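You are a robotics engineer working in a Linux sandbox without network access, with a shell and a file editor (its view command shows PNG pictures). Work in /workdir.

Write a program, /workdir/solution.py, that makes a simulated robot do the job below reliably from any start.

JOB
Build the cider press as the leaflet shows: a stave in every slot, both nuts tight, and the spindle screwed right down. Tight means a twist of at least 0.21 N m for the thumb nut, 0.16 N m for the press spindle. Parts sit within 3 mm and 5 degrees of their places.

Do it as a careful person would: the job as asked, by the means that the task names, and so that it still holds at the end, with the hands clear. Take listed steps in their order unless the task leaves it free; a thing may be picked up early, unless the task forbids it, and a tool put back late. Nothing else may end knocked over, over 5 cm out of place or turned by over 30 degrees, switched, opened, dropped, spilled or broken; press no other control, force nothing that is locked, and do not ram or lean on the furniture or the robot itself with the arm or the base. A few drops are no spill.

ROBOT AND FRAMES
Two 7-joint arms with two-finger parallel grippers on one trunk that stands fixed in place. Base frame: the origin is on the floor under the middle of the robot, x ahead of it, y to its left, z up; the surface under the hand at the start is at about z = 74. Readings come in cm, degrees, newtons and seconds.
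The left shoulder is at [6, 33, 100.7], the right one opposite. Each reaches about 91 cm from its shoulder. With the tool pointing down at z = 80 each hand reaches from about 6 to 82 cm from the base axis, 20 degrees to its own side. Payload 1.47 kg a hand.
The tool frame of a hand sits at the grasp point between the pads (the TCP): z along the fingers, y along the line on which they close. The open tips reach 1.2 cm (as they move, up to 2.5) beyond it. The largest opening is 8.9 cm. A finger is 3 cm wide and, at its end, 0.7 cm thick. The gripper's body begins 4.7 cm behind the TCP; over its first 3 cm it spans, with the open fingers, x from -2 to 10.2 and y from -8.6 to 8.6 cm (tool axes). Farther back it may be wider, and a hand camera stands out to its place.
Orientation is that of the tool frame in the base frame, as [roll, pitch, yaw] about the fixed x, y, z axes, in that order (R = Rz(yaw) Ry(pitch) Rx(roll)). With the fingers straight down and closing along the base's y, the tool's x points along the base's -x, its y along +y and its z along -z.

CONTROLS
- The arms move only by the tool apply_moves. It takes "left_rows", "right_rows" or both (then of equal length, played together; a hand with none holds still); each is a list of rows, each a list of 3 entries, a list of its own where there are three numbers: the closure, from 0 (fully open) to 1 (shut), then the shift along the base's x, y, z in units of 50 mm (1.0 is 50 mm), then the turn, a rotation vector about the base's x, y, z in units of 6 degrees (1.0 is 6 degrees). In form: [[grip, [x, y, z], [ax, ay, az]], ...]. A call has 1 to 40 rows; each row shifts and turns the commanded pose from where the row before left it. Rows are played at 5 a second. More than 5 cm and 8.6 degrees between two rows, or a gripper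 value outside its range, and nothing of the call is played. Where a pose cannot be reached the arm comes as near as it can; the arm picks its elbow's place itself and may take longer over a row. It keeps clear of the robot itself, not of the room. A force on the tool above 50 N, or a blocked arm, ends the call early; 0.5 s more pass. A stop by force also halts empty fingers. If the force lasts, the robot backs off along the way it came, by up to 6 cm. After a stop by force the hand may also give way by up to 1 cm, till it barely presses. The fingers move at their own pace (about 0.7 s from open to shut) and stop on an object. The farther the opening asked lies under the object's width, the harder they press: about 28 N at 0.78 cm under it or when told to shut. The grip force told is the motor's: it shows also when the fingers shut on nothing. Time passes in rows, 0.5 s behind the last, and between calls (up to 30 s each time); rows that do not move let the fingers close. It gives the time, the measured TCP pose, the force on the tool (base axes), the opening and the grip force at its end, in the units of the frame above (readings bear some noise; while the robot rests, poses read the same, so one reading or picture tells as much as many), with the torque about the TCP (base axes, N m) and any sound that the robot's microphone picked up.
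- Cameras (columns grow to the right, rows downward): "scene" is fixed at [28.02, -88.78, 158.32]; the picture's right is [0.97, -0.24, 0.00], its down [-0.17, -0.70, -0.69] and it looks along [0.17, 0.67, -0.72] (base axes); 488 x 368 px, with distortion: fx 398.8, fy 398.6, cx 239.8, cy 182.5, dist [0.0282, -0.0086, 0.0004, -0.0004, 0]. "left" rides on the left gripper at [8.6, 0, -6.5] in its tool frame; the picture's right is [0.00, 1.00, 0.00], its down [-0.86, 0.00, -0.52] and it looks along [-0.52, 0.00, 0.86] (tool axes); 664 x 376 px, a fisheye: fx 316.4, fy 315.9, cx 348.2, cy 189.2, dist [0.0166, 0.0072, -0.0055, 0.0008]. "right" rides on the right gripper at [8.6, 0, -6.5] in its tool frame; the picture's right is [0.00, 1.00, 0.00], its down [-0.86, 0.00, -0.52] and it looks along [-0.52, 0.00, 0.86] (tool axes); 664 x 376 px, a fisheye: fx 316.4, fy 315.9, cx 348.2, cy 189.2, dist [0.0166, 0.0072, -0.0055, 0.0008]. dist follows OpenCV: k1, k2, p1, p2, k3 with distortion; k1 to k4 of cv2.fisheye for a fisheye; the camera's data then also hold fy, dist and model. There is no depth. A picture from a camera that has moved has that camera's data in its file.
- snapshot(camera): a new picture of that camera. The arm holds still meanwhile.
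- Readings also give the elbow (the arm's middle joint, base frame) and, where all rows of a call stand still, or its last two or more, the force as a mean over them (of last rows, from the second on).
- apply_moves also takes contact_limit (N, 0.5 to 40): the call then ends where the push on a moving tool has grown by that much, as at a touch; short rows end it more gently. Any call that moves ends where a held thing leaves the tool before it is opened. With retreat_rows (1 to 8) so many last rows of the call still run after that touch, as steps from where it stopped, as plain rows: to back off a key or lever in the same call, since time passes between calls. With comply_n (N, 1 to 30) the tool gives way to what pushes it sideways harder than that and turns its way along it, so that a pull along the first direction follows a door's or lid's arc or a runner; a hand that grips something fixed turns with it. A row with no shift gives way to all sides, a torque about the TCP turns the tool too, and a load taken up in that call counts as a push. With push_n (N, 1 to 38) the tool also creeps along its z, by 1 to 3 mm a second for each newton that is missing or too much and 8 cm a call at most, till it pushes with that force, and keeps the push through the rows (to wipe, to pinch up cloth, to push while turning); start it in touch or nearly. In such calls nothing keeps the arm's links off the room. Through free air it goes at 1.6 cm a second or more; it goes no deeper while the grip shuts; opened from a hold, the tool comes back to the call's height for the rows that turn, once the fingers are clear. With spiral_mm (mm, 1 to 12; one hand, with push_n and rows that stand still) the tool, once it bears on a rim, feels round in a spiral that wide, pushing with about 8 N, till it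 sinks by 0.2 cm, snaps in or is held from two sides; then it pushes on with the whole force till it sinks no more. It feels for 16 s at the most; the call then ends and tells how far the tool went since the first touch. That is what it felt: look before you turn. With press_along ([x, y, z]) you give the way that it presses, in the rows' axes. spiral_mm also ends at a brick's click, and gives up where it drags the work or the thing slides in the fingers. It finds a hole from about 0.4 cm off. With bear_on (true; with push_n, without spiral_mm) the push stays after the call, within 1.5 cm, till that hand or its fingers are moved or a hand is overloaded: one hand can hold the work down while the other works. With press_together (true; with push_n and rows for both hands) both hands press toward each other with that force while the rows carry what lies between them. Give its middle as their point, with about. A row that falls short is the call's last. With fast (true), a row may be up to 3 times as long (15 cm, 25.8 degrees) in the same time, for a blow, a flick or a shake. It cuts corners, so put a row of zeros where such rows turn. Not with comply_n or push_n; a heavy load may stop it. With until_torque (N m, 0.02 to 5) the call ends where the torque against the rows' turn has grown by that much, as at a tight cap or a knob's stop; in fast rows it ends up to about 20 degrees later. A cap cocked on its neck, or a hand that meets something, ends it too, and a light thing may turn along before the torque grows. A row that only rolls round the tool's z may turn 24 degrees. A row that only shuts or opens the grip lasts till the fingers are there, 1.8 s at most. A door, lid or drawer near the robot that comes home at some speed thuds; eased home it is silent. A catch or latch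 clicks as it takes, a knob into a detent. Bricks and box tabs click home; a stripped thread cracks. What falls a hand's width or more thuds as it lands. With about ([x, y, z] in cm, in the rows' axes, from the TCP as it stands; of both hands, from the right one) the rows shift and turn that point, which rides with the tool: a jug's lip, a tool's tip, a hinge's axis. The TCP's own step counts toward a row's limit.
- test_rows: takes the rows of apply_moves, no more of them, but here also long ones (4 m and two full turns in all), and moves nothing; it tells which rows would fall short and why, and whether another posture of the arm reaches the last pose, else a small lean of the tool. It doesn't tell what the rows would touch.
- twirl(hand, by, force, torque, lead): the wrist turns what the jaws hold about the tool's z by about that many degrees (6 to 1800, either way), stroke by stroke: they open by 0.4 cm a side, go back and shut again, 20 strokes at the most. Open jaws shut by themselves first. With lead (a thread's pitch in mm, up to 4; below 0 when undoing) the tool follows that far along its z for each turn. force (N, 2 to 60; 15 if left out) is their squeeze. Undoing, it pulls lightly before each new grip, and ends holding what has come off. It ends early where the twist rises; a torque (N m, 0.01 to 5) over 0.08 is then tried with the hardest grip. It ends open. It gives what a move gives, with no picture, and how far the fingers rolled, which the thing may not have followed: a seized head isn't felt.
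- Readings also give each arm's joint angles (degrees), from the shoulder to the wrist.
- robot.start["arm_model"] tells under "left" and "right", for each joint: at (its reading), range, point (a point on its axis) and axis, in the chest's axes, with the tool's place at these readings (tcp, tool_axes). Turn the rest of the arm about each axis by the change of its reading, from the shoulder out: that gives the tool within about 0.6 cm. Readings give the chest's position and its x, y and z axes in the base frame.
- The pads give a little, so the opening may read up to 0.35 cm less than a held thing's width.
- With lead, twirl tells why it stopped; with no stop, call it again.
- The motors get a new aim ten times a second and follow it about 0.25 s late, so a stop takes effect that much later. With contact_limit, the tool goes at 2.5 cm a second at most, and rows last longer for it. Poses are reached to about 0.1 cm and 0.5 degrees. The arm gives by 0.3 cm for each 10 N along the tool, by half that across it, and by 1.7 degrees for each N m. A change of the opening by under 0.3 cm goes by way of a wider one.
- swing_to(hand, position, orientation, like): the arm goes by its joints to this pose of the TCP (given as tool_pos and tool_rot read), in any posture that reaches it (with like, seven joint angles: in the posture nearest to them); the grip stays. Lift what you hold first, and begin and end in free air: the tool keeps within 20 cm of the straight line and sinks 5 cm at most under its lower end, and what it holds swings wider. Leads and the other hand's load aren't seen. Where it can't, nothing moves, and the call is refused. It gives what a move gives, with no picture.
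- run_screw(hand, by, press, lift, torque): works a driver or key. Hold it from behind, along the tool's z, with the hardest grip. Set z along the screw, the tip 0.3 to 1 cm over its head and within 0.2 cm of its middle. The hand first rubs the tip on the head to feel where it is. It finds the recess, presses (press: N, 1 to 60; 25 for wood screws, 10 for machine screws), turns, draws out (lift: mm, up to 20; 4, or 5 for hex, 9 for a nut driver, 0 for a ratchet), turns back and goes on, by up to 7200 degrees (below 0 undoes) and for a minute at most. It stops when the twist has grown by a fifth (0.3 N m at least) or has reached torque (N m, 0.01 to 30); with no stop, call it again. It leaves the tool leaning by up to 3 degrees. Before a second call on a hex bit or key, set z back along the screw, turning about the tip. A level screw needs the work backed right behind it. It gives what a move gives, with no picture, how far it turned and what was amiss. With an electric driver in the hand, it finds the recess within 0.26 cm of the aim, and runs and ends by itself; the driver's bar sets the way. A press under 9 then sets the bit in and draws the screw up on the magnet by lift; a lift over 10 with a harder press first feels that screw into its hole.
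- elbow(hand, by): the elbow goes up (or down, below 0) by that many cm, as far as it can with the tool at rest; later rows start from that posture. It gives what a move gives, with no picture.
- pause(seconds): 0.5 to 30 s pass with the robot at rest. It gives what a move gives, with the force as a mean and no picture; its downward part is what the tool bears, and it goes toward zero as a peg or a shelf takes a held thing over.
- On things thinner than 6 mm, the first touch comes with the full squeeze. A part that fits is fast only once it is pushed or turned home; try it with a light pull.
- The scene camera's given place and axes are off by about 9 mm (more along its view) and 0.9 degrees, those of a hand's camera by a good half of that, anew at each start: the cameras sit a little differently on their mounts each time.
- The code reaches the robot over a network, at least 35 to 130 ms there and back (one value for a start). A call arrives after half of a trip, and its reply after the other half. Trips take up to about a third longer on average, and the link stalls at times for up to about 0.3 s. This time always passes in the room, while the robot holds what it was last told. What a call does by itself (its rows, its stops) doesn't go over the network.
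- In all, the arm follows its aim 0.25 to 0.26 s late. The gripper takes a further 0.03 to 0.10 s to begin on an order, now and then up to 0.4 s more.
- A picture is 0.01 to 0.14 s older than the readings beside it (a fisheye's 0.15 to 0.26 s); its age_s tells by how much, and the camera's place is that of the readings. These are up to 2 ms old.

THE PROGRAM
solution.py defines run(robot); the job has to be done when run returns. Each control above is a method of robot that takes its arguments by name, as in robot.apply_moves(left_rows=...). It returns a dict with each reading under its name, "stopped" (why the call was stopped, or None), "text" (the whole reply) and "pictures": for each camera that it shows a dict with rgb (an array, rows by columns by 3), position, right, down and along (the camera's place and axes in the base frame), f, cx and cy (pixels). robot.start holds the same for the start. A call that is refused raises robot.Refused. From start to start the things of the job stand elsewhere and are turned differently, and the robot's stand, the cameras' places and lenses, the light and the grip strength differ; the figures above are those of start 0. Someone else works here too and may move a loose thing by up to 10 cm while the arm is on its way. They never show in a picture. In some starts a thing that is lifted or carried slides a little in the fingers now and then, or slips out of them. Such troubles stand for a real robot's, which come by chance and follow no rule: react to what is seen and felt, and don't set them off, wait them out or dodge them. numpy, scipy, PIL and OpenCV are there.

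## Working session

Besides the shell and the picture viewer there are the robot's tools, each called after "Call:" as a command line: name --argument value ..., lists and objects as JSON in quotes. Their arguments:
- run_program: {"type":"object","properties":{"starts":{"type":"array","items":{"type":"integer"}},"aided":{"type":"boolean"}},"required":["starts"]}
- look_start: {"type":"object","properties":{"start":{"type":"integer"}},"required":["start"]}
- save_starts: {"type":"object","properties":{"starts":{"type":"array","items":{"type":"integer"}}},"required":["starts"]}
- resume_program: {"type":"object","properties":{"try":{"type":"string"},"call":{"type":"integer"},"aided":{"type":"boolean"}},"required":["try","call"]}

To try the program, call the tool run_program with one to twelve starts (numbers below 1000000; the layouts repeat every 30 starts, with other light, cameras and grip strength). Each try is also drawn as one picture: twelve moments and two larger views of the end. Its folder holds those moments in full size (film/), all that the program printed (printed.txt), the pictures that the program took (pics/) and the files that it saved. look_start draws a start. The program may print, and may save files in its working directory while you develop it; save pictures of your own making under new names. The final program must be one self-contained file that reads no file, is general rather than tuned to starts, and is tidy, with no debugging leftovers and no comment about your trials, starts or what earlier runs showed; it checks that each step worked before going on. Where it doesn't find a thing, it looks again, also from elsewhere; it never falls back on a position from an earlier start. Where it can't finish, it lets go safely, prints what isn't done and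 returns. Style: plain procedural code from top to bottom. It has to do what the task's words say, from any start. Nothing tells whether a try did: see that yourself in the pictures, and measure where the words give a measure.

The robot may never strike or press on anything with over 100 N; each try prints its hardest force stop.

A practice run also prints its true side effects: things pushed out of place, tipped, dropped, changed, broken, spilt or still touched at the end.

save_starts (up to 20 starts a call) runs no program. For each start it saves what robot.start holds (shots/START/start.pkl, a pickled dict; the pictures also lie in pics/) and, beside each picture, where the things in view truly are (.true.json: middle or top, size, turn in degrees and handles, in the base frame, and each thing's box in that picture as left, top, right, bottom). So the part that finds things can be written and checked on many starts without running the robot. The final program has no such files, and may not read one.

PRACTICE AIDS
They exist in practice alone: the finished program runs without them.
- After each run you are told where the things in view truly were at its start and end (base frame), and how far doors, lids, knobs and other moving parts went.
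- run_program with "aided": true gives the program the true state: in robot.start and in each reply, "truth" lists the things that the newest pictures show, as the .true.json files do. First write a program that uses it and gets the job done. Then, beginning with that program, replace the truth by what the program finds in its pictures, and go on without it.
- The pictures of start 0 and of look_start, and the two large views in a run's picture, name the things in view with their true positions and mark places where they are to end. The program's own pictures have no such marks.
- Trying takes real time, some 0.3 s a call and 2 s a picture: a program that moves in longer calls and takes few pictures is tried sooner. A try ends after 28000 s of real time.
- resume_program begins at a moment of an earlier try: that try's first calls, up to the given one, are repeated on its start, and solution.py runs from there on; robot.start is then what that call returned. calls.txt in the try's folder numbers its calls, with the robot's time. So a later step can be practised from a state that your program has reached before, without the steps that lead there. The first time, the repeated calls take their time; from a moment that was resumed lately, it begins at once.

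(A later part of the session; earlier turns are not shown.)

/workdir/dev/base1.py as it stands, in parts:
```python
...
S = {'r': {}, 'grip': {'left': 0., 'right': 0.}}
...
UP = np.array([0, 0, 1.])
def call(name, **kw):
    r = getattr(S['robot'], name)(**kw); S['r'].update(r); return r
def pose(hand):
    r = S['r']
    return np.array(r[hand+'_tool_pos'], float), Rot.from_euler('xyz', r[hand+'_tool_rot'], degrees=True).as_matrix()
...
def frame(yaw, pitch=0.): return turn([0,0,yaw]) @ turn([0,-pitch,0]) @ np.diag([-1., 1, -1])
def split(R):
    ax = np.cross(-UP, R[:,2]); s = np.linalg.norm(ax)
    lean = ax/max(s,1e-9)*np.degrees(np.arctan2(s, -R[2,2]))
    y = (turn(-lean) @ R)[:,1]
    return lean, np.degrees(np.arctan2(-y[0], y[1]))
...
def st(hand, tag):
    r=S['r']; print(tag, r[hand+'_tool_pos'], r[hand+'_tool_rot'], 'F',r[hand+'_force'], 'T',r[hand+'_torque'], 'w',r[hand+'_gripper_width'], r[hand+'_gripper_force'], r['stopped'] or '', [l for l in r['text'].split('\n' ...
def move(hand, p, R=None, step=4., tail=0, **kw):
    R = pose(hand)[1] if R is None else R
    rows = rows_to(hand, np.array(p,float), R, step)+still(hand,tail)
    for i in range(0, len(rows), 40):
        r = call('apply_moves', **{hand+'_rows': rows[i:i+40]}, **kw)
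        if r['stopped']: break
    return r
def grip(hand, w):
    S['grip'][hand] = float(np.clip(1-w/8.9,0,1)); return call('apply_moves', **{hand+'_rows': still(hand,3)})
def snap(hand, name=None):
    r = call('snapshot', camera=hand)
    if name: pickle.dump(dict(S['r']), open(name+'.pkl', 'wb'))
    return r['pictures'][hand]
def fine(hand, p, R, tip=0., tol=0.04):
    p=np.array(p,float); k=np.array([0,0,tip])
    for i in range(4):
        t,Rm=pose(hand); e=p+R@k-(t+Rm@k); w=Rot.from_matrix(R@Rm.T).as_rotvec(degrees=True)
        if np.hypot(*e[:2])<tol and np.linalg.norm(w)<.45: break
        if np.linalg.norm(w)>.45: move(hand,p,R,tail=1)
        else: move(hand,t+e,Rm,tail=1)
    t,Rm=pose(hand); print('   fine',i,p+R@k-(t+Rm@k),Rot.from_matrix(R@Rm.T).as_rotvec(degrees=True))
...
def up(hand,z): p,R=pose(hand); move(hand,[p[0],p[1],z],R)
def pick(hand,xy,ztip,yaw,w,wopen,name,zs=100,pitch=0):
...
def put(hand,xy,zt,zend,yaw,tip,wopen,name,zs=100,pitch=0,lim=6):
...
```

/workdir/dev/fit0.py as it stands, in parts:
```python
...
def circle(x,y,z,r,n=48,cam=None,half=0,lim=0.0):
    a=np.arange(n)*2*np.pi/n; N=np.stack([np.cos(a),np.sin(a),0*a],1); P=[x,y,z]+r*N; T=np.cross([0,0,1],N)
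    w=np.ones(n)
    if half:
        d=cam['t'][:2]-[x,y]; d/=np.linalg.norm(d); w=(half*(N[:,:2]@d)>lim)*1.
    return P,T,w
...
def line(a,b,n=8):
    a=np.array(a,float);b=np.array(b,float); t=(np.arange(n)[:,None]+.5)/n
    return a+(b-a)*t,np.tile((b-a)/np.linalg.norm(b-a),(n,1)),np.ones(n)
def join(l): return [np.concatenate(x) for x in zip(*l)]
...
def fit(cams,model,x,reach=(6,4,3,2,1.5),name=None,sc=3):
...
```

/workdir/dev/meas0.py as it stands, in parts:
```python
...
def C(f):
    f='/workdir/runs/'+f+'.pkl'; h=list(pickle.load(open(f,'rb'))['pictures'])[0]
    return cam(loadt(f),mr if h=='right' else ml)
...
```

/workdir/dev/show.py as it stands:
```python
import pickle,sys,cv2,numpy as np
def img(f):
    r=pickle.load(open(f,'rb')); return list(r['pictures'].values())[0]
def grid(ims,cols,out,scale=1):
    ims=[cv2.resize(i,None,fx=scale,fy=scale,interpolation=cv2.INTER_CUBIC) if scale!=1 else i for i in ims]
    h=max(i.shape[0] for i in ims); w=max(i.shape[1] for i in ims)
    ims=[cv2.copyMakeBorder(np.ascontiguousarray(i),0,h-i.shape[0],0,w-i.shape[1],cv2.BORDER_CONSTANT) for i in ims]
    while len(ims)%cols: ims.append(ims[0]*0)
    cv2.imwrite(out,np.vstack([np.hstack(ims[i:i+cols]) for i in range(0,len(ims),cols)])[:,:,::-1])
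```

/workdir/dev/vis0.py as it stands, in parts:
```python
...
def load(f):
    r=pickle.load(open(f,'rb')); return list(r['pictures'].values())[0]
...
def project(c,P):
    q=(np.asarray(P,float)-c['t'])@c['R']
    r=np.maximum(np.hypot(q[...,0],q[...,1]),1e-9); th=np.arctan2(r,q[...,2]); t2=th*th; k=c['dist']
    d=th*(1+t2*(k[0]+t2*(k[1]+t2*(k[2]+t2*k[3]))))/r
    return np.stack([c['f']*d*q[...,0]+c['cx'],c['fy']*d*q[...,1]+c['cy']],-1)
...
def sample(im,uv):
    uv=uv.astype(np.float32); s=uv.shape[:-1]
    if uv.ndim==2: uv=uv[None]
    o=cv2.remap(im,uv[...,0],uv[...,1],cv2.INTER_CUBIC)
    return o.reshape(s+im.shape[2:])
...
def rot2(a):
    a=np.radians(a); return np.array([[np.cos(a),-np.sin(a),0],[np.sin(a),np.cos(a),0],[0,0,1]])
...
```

View /workdir/view/a.png

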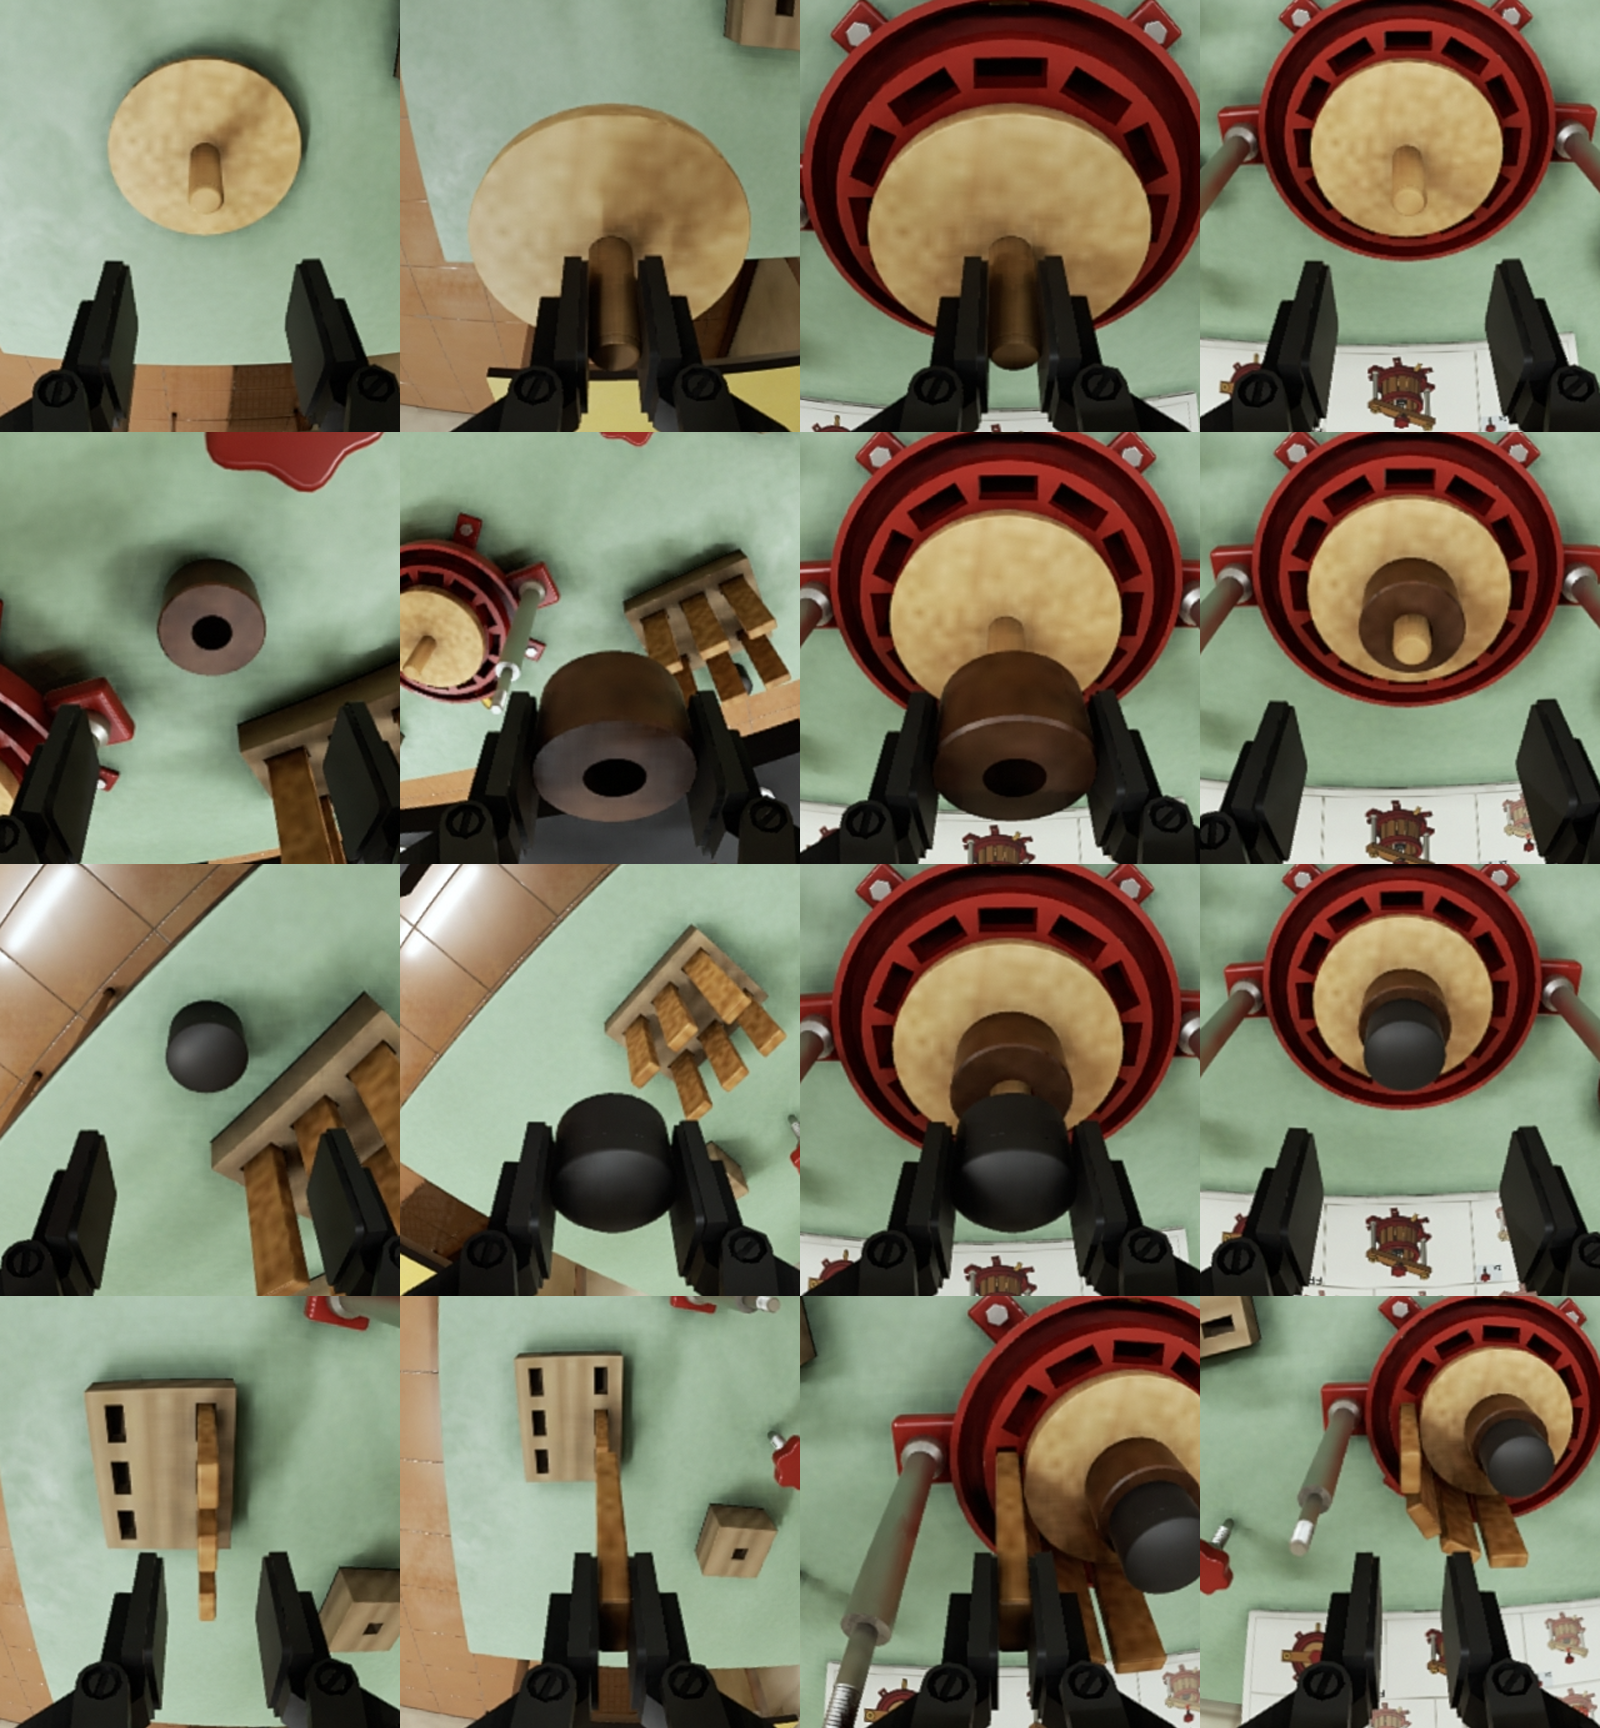

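```bash
cd /workdir
cat dev/base1.py > solution.py; cat >> solution.py <<'E'
def run(robot):
    S['robot'] = robot; S['r'].update(robot.start); S['grip']={'left':.5,'right':.5}
    B=np.array([53.5,-10.]); h='left'
    grip(h,8.9)
    for i,(p,yaw) in enumerate((([67.8,39.5,88],90),([67.8,39.5,88],270),([66,39.5,88],180),([46.45,32.8,84],90),([46.45,32.8,84],270),([52.94,28.8,84],180))):
        move(h,[p[0],p[1],92],frame(yaw)); move(h,p,frame(yaw),tail=3); snap(h,'v%d'%i)
    move(h,[56,15,100],frame(270))
    z=pick(h,[62.33-6.3,14.95],74.6,270,1.8,4,'hoop',100)
    grip('right',8.9)
    move(h,[45,5,108],frame(270),tail=3)
    move('right',[45,-25,108],frame(-300,50),tail=3); snap('right','side0')
    move('right',[48,-22,100],frame(-280,70),tail=3); snap('right','side1')
    move(h,[45,5,108],frame(180),tail=3); snap('right','side2')
    move(h,[45,5,108],frame(270),tail=3)
    move('right',[30,-42,108],frame(-60))
    put(h,B-[6.3,0],z+12.6+.3,z+10,270,3,3.0,'hoop',102)
    move(h,[48,-10,99],frame(30),tail=3); snap(h,'end0')
    move(h,[42,-10,95],frame(10,20),tail=3); snap(h,'end1')
E
```

```text
(no output)
```

Call:
resume_program --try "009_start0" --call 349

```text
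start 0: the program ran to its end; ended at 596 s after 63 calls; force stops 0; side effects: none; picture: runs/010_start0/film.png
truly, at the start (base frame, cm): oak stave middle [38.9, 17.7, 79.8], turned -78.0 degrees; oak stave middle [39.8, 13.8, 79.8], turned -78.0 degrees; oak stave middle [40.6, 9.9, 79.8], turned -78.0 degrees; oak stave middle [44.6, 19.0, 79.8], turned -78.0 degrees; oak stave middle [45.4, 15.1, 79.8], turned -78.0 degrees; oak stave middle [46.3, 11.1, 79.8], turned -78.0 degrees; oak stave middle [40.8, -30.4, 79.8], turned -83.0 degrees; oak stave middle [41.3, -34.3, 79.8], turned -83.0 degrees; oak stave middle [41.8, -38.3, 79.8], turned -83.0 degrees; oak stave middle [46.6, -29.6, 79.8], turned -83.0 degrees; oak stave middle [47.1, -33.6, 79.8], turned -83.0 degrees; oak stave middle [47.5, -37.6, 79.8], turned -83.0 degrees; pressing plate middle [49.9, -54.0, 77.0], turned -99.0 degrees; spacer block middle [56.7, -28.3, 75.5], turned 168.0 degrees; iron thrust block middle [34.8, -35.8, 75.6], turned -171.0 degrees; basket hoop middle [62.3, 14.9, 75.0], turned -119.0 degrees
truly, at the end (base frame, cm): oak stave middle [58.7, -7.0, 81.8], turned -60.0 degrees; oak stave middle [56.5, -4.8, 81.8], turned -30.0 degrees; oak stave middle [53.5, -4.0, 81.8], turned 180.0 degrees; oak stave middle [50.5, -4.8, 81.8], turned -150.0 degrees; oak stave middle [48.3, -7.0, 81.8], turned -120.0 degrees; oak stave middle [47.5, -10.0, 81.8], turned -90.0 degrees; oak stave middle [59.5, -10.0, 81.8], turned -90.0 degrees; oak stave middle [58.7, -13.0, 81.8], turned -120.0 degrees; oak stave middle [41.8, -38.3, 79.8], turned -83.0 degrees; oak stave middle [53.5, -16.0, 81.8], turned 0.0 degrees; oak stave middle [50.5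, -15.2, 81.8], turned -30.0 degrees; oak stave middle [48.3, -13.0, 81.8], turned -60.0 degrees; pressing plate middle [53.5, -10.0, 81.8], turned -9.0 degrees; spacer block middle [53.6, -10.0, 81.7], turned 8.0 degrees; iron thrust block middle [53.6, -10.0, 84.8], turned -121.0 degrees; basket hoop middle [53.6, -9.9, 86.6], turned -117.0 degrees
   fine 3 [-0.04 -0.02 -0.05] [ 0.1  0.1 -0. ]
   fine 1 [ 0.01 -0.05  0.08] [ 0.1  0.1 -0. ]
at [56.02, 15.0, 77.02] [179.9, 0.1, 90.0] F [0.2, 0.5, 0.3] T [-0.01, -0.01, 0.0] w 4.05 0.1  []
gripped [56.01, 15.0, 77.02] [-179.9, 0.1, 90.1] F [0.5, 0.4, -0.1] T [-0.08, 0.14, 0.03] w 1.81 28.1  []
lifted [55.98, 14.84, 99.88] [179.7, -0.2, 90.1] F [-1.3, -0.6, -3.2] T [-0.03, 0.15, 0.0] w 1.81 27.8  []
   fine 3 [-0.05 -0.04 -0.04] [ 0.1 -0.  -0. ]
down [47.3, -10.03, 88.52] [-179.9, 0.1, 90.0] F [-0.3, -0.3, -2.0] T [0.01, 0.16, -0.02] w 1.81 27.8 stopped in row 11 (left hand): the force on the tool changed by as much as was asked; the commanded pose now lies on the row's line, as far along as the tool got []
open [47.17, -10.04, 88.41] [-179.9, 0.1, 90.0] F [-0.8, 0.2, -0.3] T [0.0, -0.01, 0.01] w 2.96 0.1  []
```

```bash
cd /workdir; python3 -c "
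import sys; sys.path.insert(0,'dev')
from show import *
R='runs/010_start0/'
grid([img(R+f'{n}.pkl')['rgb'][::-1,::-1][:,90:560] for n in ('side0','side1','side2','hoop_held','hoop_over','end1')],3,'view/a.png',1.4)
"; head -3 runs/010_start0/calls.txt; ls runs/010_start0/film
```

```text
1 2.4 s apply_moves
2 4.2 s apply_moves
3 7.3 s apply_moves
00_0s.png
01_25s.png
02_66s.png
03_90s.png
04_113s.png
05_145s.png
06_204s.png
07_254s.png
08_313s.png
09_387s.png
10_530s.png
11_596s.png
```

View /workdir/view/a.png

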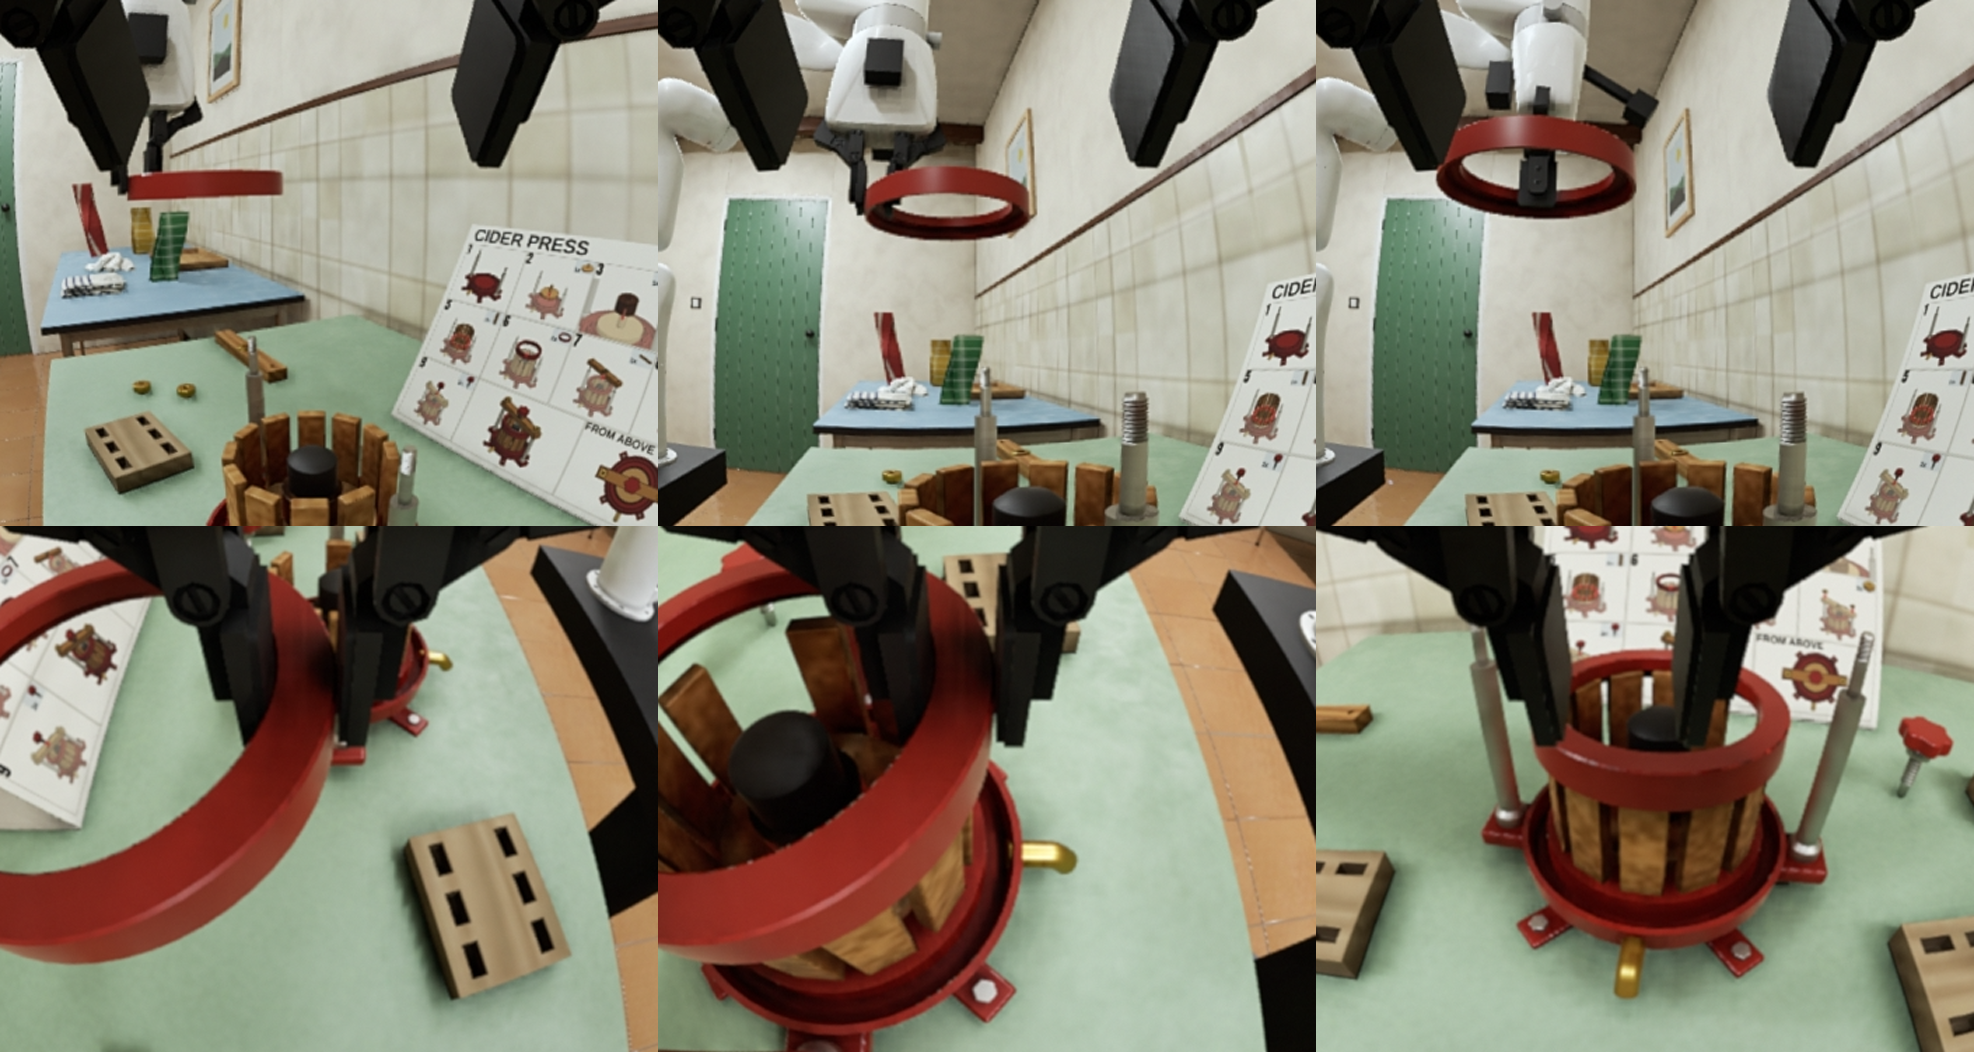

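```bash
cd /workdir; paste <(head -349 runs/009_start0/calls.txt) <(head -349 runs/010_start0/calls.txt) | awk '{d=$6-$2; if ((d-p)>0.25||(p-d)>0.25) print; p=d}' | head; cat > dev/fit2.py <<'E'
import sys; sys.path.insert(0,'/workdir/dev')
from fit0 import *
out=[]
for n,ax in(('side1',1),('side2',0)):
    r=pickle.load(open(f'/workdir/runs/010_start0/{n}.pkl','rb')); c=C('010_start0/'+n)
    t=np.array(r['left_tool_pos']); R=Rot.from_euler('xyz',r['left_tool_rot'],degrees=True).as_matrix()
    Z,U=np.meshgrid(np.arange(-16,4,.04),np.arange(-12,12,.04),indexing='ij')
    im=sample(c['rgb'],project(c,t+U[...,None]*R[:,ax]+Z[...,None]*R[:,2])); im=(255*(im/255.)**.5).astype(np.uint8)
    for z in range(-16,4,2):
        for u in range(-12,12,2): cv2.circle(im,(int((u+12)/.04),int((z+16)/.04)),3 if u==0 or z==0 else 1,(0,0,255),-1)
    out.append(im)
grid(out,2,'/workdir/view/a.png',1.3)
K=lambda *l:[C('010_start0/'+n) for n in l]
def beam(x,c):
    R=rot2(x[2]); o=np.array([x[0],x[1],0]); f=lambda a,b,z:o+R@[a,b,z]; hl,hw,z=x[3:6]
    return join([line(f(-hl,hw,z),f(-3,hw,z)),line(f(3,hw,z),f(hl,hw,z)),line(f(-hl,-hw,z),f(-3,-hw,z)),line(f(3,-hw,z),f(hl,-hw,z)),line(f(hl,-hw,z),f(hl,hw,z),4),line(f(-hl,-hw,z),f(-hl,hw,z),4),
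      circle(*f(x[6],0,z),x[7],12),circle(*f(-x[6],0,z),x[7],12),circle(*f(0,0,x[8]),x[9],16),circle(*f(0,0,x[8]),x[10],16,c,-1,-.3)])
x,im=fit(K('v0','v1','v2'),beam,[67.77,39.47,93.5,12.2,1.8,76.1,10.4,.45,76.5,.7,1.6],(8,6,4,3,2,1.5),'beam'); out=im[:0]
for p in([46.45,32.8],[52.94,28.8]):
    x,im=fit(K('v3','v4','v5'),lambda x,c:join([circle(*x[:3],x[3],24,c,-1,-.1),circle(*x[:3],x[4],12),circle(x[0],x[1],74,x[3],24,c,1,.5)]),p+[75.6,1.42,.4],(6,4,3,2,1.5),'nut'); out+=im
E
python3 dev/fit2.py
```

```text
16 23.9 s apply_moves	16 24.7 s apply_moves
17 26.3 s apply_moves	17 27.8 s apply_moves
123 168.6 s apply_moves	123 168.4 s apply_moves
124 171.5 s apply_moves	124 170.6 s apply_moves
126 175.7 s apply_moves	126 173.4 s apply_moves
146 205.1 s apply_moves	146 204.3 s apply_moves
219 306.2 s apply_moves	219 305.1 s apply_moves
220 308.0 s apply_moves	220 307.6 s apply_moves
226 313.9 s apply_moves	226 313.2 s apply_moves
245 339.9 s apply_moves	245 338.8 s apply_moves
beam [67.581 39.438 93.537 12.191  1.79  76.234 10.401  0.456 76.602  0.738  1.596] med 0.22 236
nut [46.481 32.872 75.564  1.471  0.416] med 0.27 93
nut [52.976 28.745 75.611  1.402  0.416] med 0.36 99
```

View /workdir/view/a.png

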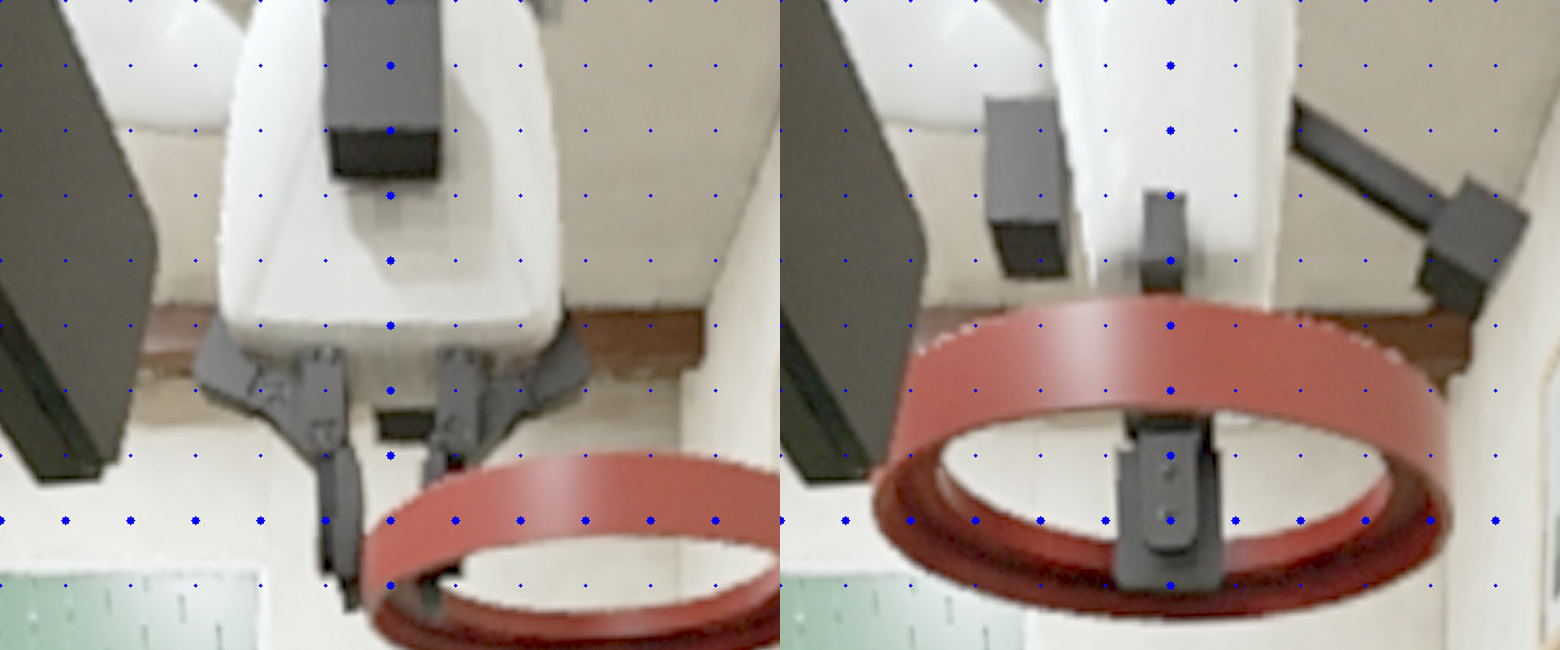

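```bash
cd /workdir
cat dev/base1.py > solution.py; cat >> solution.py <<'E'
def tw(h,**kw):
    r=call('twirl',hand=h,**kw); st(h,'twirl %s'%kw); print('     ',[l for l in r['text'].split('\n') if not l.startswith(('left_','right_','chest'))], [k for k in r if not k.startswith(('left_','right_','chest'))])
def run(robot):
    S['robot'] = robot; S['r'].update(robot.start); S['grip']={'left':.66,'right':0}
    B=np.array([53.5,-10.]); h='left'
    up(h,102)
    z=pick(h,[67.58,39.44],74.5,93.54,3.6,6,'beam',99)
    put(h,B,z+18.6+.2,z+14.5,90,3,5.5,'beam',99)
    z=pick(h,[46.48,32.87],74.35,90,2.9,5,'nut',99)
    R=frame(90); p=np.array([53.5,.4,z+18.6])
    move(h,p+UP*3,R); move(h,p+UP*.5,R); fine(h,p+UP*.5,R,2.5); t,Rm=pose(h)
    move(h,t-UP*2,Rm,step=.15,contact_limit=4); st(h,'touch'); print('nut bottom',pose(h)[0][2]-z+74)
    for i in range(3):
        tw(h,by=360,lead=1.25); print('nut bottom',pose(h)[0][2]-z+74); call('pause',seconds=.5); snap(h,'tw%d'%i)
E
```

```text
(no output)
```

Call:
resume_program --try "010_start0" --call 412

```text
start 0: the program ran to its end; ended at 749 s after 55 calls; force stops 0; side effects: none; picture: runs/011_start0/film.png
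truly, at the start (base frame, cm): oak stave middle [38.9, 17.7, 79.8], turned -78.0 degrees; oak stave middle [39.8, 13.8, 79.8], turned -78.0 degrees; oak stave middle [40.6, 9.9, 79.8], turned -78.0 degrees; oak stave middle [44.6, 19.0, 79.8], turned -78.0 degrees; oak stave middle [45.4, 15.1, 79.8], turned -78.0 degrees; oak stave middle [46.3, 11.1, 79.8], turned -78.0 degrees; oak stave middle [40.8, -30.4, 79.8], turned -83.0 degrees; oak stave middle [41.3, -34.3, 79.8], turned -83.0 degrees; oak stave middle [41.8, -38.3, 79.8], turned -83.0 degrees; oak stave middle [46.6, -29.6, 79.8], turned -83.0 degrees; oak stave middle [47.1, -33.6, 79.8], turned -83.0 degrees; oak stave middle [47.5, -37.6, 79.8], turned -83.0 degrees; pressing plate middle [49.9, -54.0, 77.0], turned -99.0 degrees; spacer block middle [56.7, -28.3, 75.5], turned 168.0 degrees; iron thrust block middle [34.8, -35.8, 75.6], turned -171.0 degrees; basket hoop middle [62.3, 14.9, 75.0], turned -119.0 degrees
truly, at the end (base frame, cm): oak stave middle [58.7, -7.0, 81.8], turned -60.0 degrees; oak stave middle [56.5, -4.8, 81.8], turned -30.0 degrees; oak stave middle [53.5, -4.0, 81.8], turned 180.0 degrees; oak stave middle [50.5, -4.8, 81.8], turned -150.0 degrees; oak stave middle [48.3, -7.0, 81.8], turned -120.0 degrees; oak stave middle [47.5, -10.0, 81.8], turned -90.0 degrees; oak stave middle [59.5, -10.0, 81.8], turned -90.0 degrees; oak stave middle [58.7, -13.0, 81.8], turned -120.0 degrees; oak stave middle [41.8, -38.3, 79.8], turned -83.0 degrees; oak stave middle [53.5, -16.0, 81.8], turned 0.0 degrees; oak stave middle [50.5, -15.2, 81.8], turned -30.0 degrees; oak stave middle [48.3, -13.0, 81.8], turned -60.0 degrees; pressing plate middle [53.5, -10.0, 81.8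], turned -9.0 degrees; spacer block middle [53.6, -10.0, 81.7], turned 8.0 degrees; iron thrust block middle [53.6, -10.0, 84.8], turned -121.0 degrees; basket hoop middle [53.6, -10.1, 86.5], turned -121.0 degrees
   fine 2 [0.02 0.   0.06] [-0.09 -0.11 -0.26]
   fine 0 [ 0.03 -0.03  0.21] [-0.1  -0.01 -0.36]
at [67.55, 39.47, 76.72] [180.0, 0.1, -86.1] F [-2.0, -1.2, 4.6] T [-0.06, 0.09, 0.01] w 6.28 1.7  []
gripped [67.75, 39.46, 76.91] [-179.2, 0.1, -86.4] F [0.8, 0.7, 6.2] T [-0.01, -0.01, 0.0] w 2.71 20.3  []
lifted [67.45, 39.46, 98.92] [179.4, -0.1, -86.4] F [0.6, -0.2, -0.2] T [-0.03, 0.01, 0.0] w 2.71 20.5  []
   fine 3 [-0.03 -0.05 -0.04] [-0.   0.1 -0. ]
down [53.49, -10.01, 91.37] [-179.9, 0.1, -90.0] F [-0.6, -0.6, 0.7] T [-0.01, -0.02, -0.02] w 2.71 20.6  []
open [53.49, -10.01, 91.38] [-179.9, 0.0, -90.0] F [-0.1, -0.2, -0.7] T [-0.03, 0.01, 0.0] w 5.48 0.1  []
   fine 3 [ 0.04 -0.07 -0.05] [-0.1 -0.2 -0. ]
   fine 0 [0.03 0.05 0.12] [-0.1 -0.2  0.1]
at [46.45, 32.82, 76.7] [179.8, 0.1, -90.1] F [0.8, 0.0, 0.3] T [0.01, 0.02, -0.03] w 4.96 0.0  []
gripped [46.43, 32.82, 76.7] [-179.8, -0.1, -90.0] F [-0.6, 0.1, -0.4] T [0.01, -0.01, -0.01] w 2.97 28.4  []
lifted [46.67, 32.88, 98.84] [179.8, 0.1, -90.1] F [-1.2, -0.7, -0.8] T [0.01, 0.0, -0.05] w 2.97 27.9  []
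   fine 2 [ 0.01 -0.04 -0.08] [ 0.1 -0.1  0. ]
touch [53.48, 0.38, 94.64] [-179.9, -0.2, -90.0] F [3.6, -1.3, -0.6] T [-0.05, -0.08, 0.02] w 2.97 27.7 stopped in row 11 (left hand): the force on the tool changed by as much as was asked; the commanded pose now lies on the row's line, as far along as the tool got []
nut bottom 91.8175690959136
twirl {'by': 360, 'lead': 1.25} [53.51, 0.42, 94.51] [-179.9, 0.1, -89.7] F [0.5, -1.2, 0.6] T [-0.01, 0.01, 0.02] w 4.47 0.1  []
      ['time_s: 690.0', 'fingers rolled: 360.0', 'strokes: 4'] ['stopped', 'text', 'time_s', 'fingers rolled', 'strokes', 'pictures']
nut bottom 91.6875690959136
twirl {'by': 360, 'lead': 1.25} [53.51, 0.39, 94.33] [180.0, 0.4, -89.6] F [0.2, 0.4, -0.4] T [0.03, 0.0, 0.03] w 4.47 0.1  []
      ['time_s: 718.7', 'fingers rolled: 360.0', 'strokes: 4'] ['stopped', 'text', 'time_s', 'fingers rolled', 'strokes', 'pictures']
nut bottom 91.5075690959136
twirl {'by': 360, 'lead': 1.25} [53.5, 0.42, 94.21] [-179.6, 0.4, -89.8] F [-0.3, 0.0, 0.1] T [-0.02, -0.02, 0.02] w 4.47 0.1  []
      ['time_s: 747.6', 'fingers rolled: 360.0', 'strokes: 4'] ['stopped', 'text', 'time_s', 'fingers rolled', 'strokes', 'pictures']
nut bottom 91.38756909591359
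```

```bash
cd /workdir; python3 -c "
import sys; sys.path.insert(0,'dev')
from show import *
R='runs/011_start0/'
grid([img(R+f'{n}.pkl')['rgb'][:,90:600] for n in ('beam_hover','beam_held','beam_after','nut_held','tw0','tw2')],3,'view/a.png',1.2)
"
```

```text
(no output)
```

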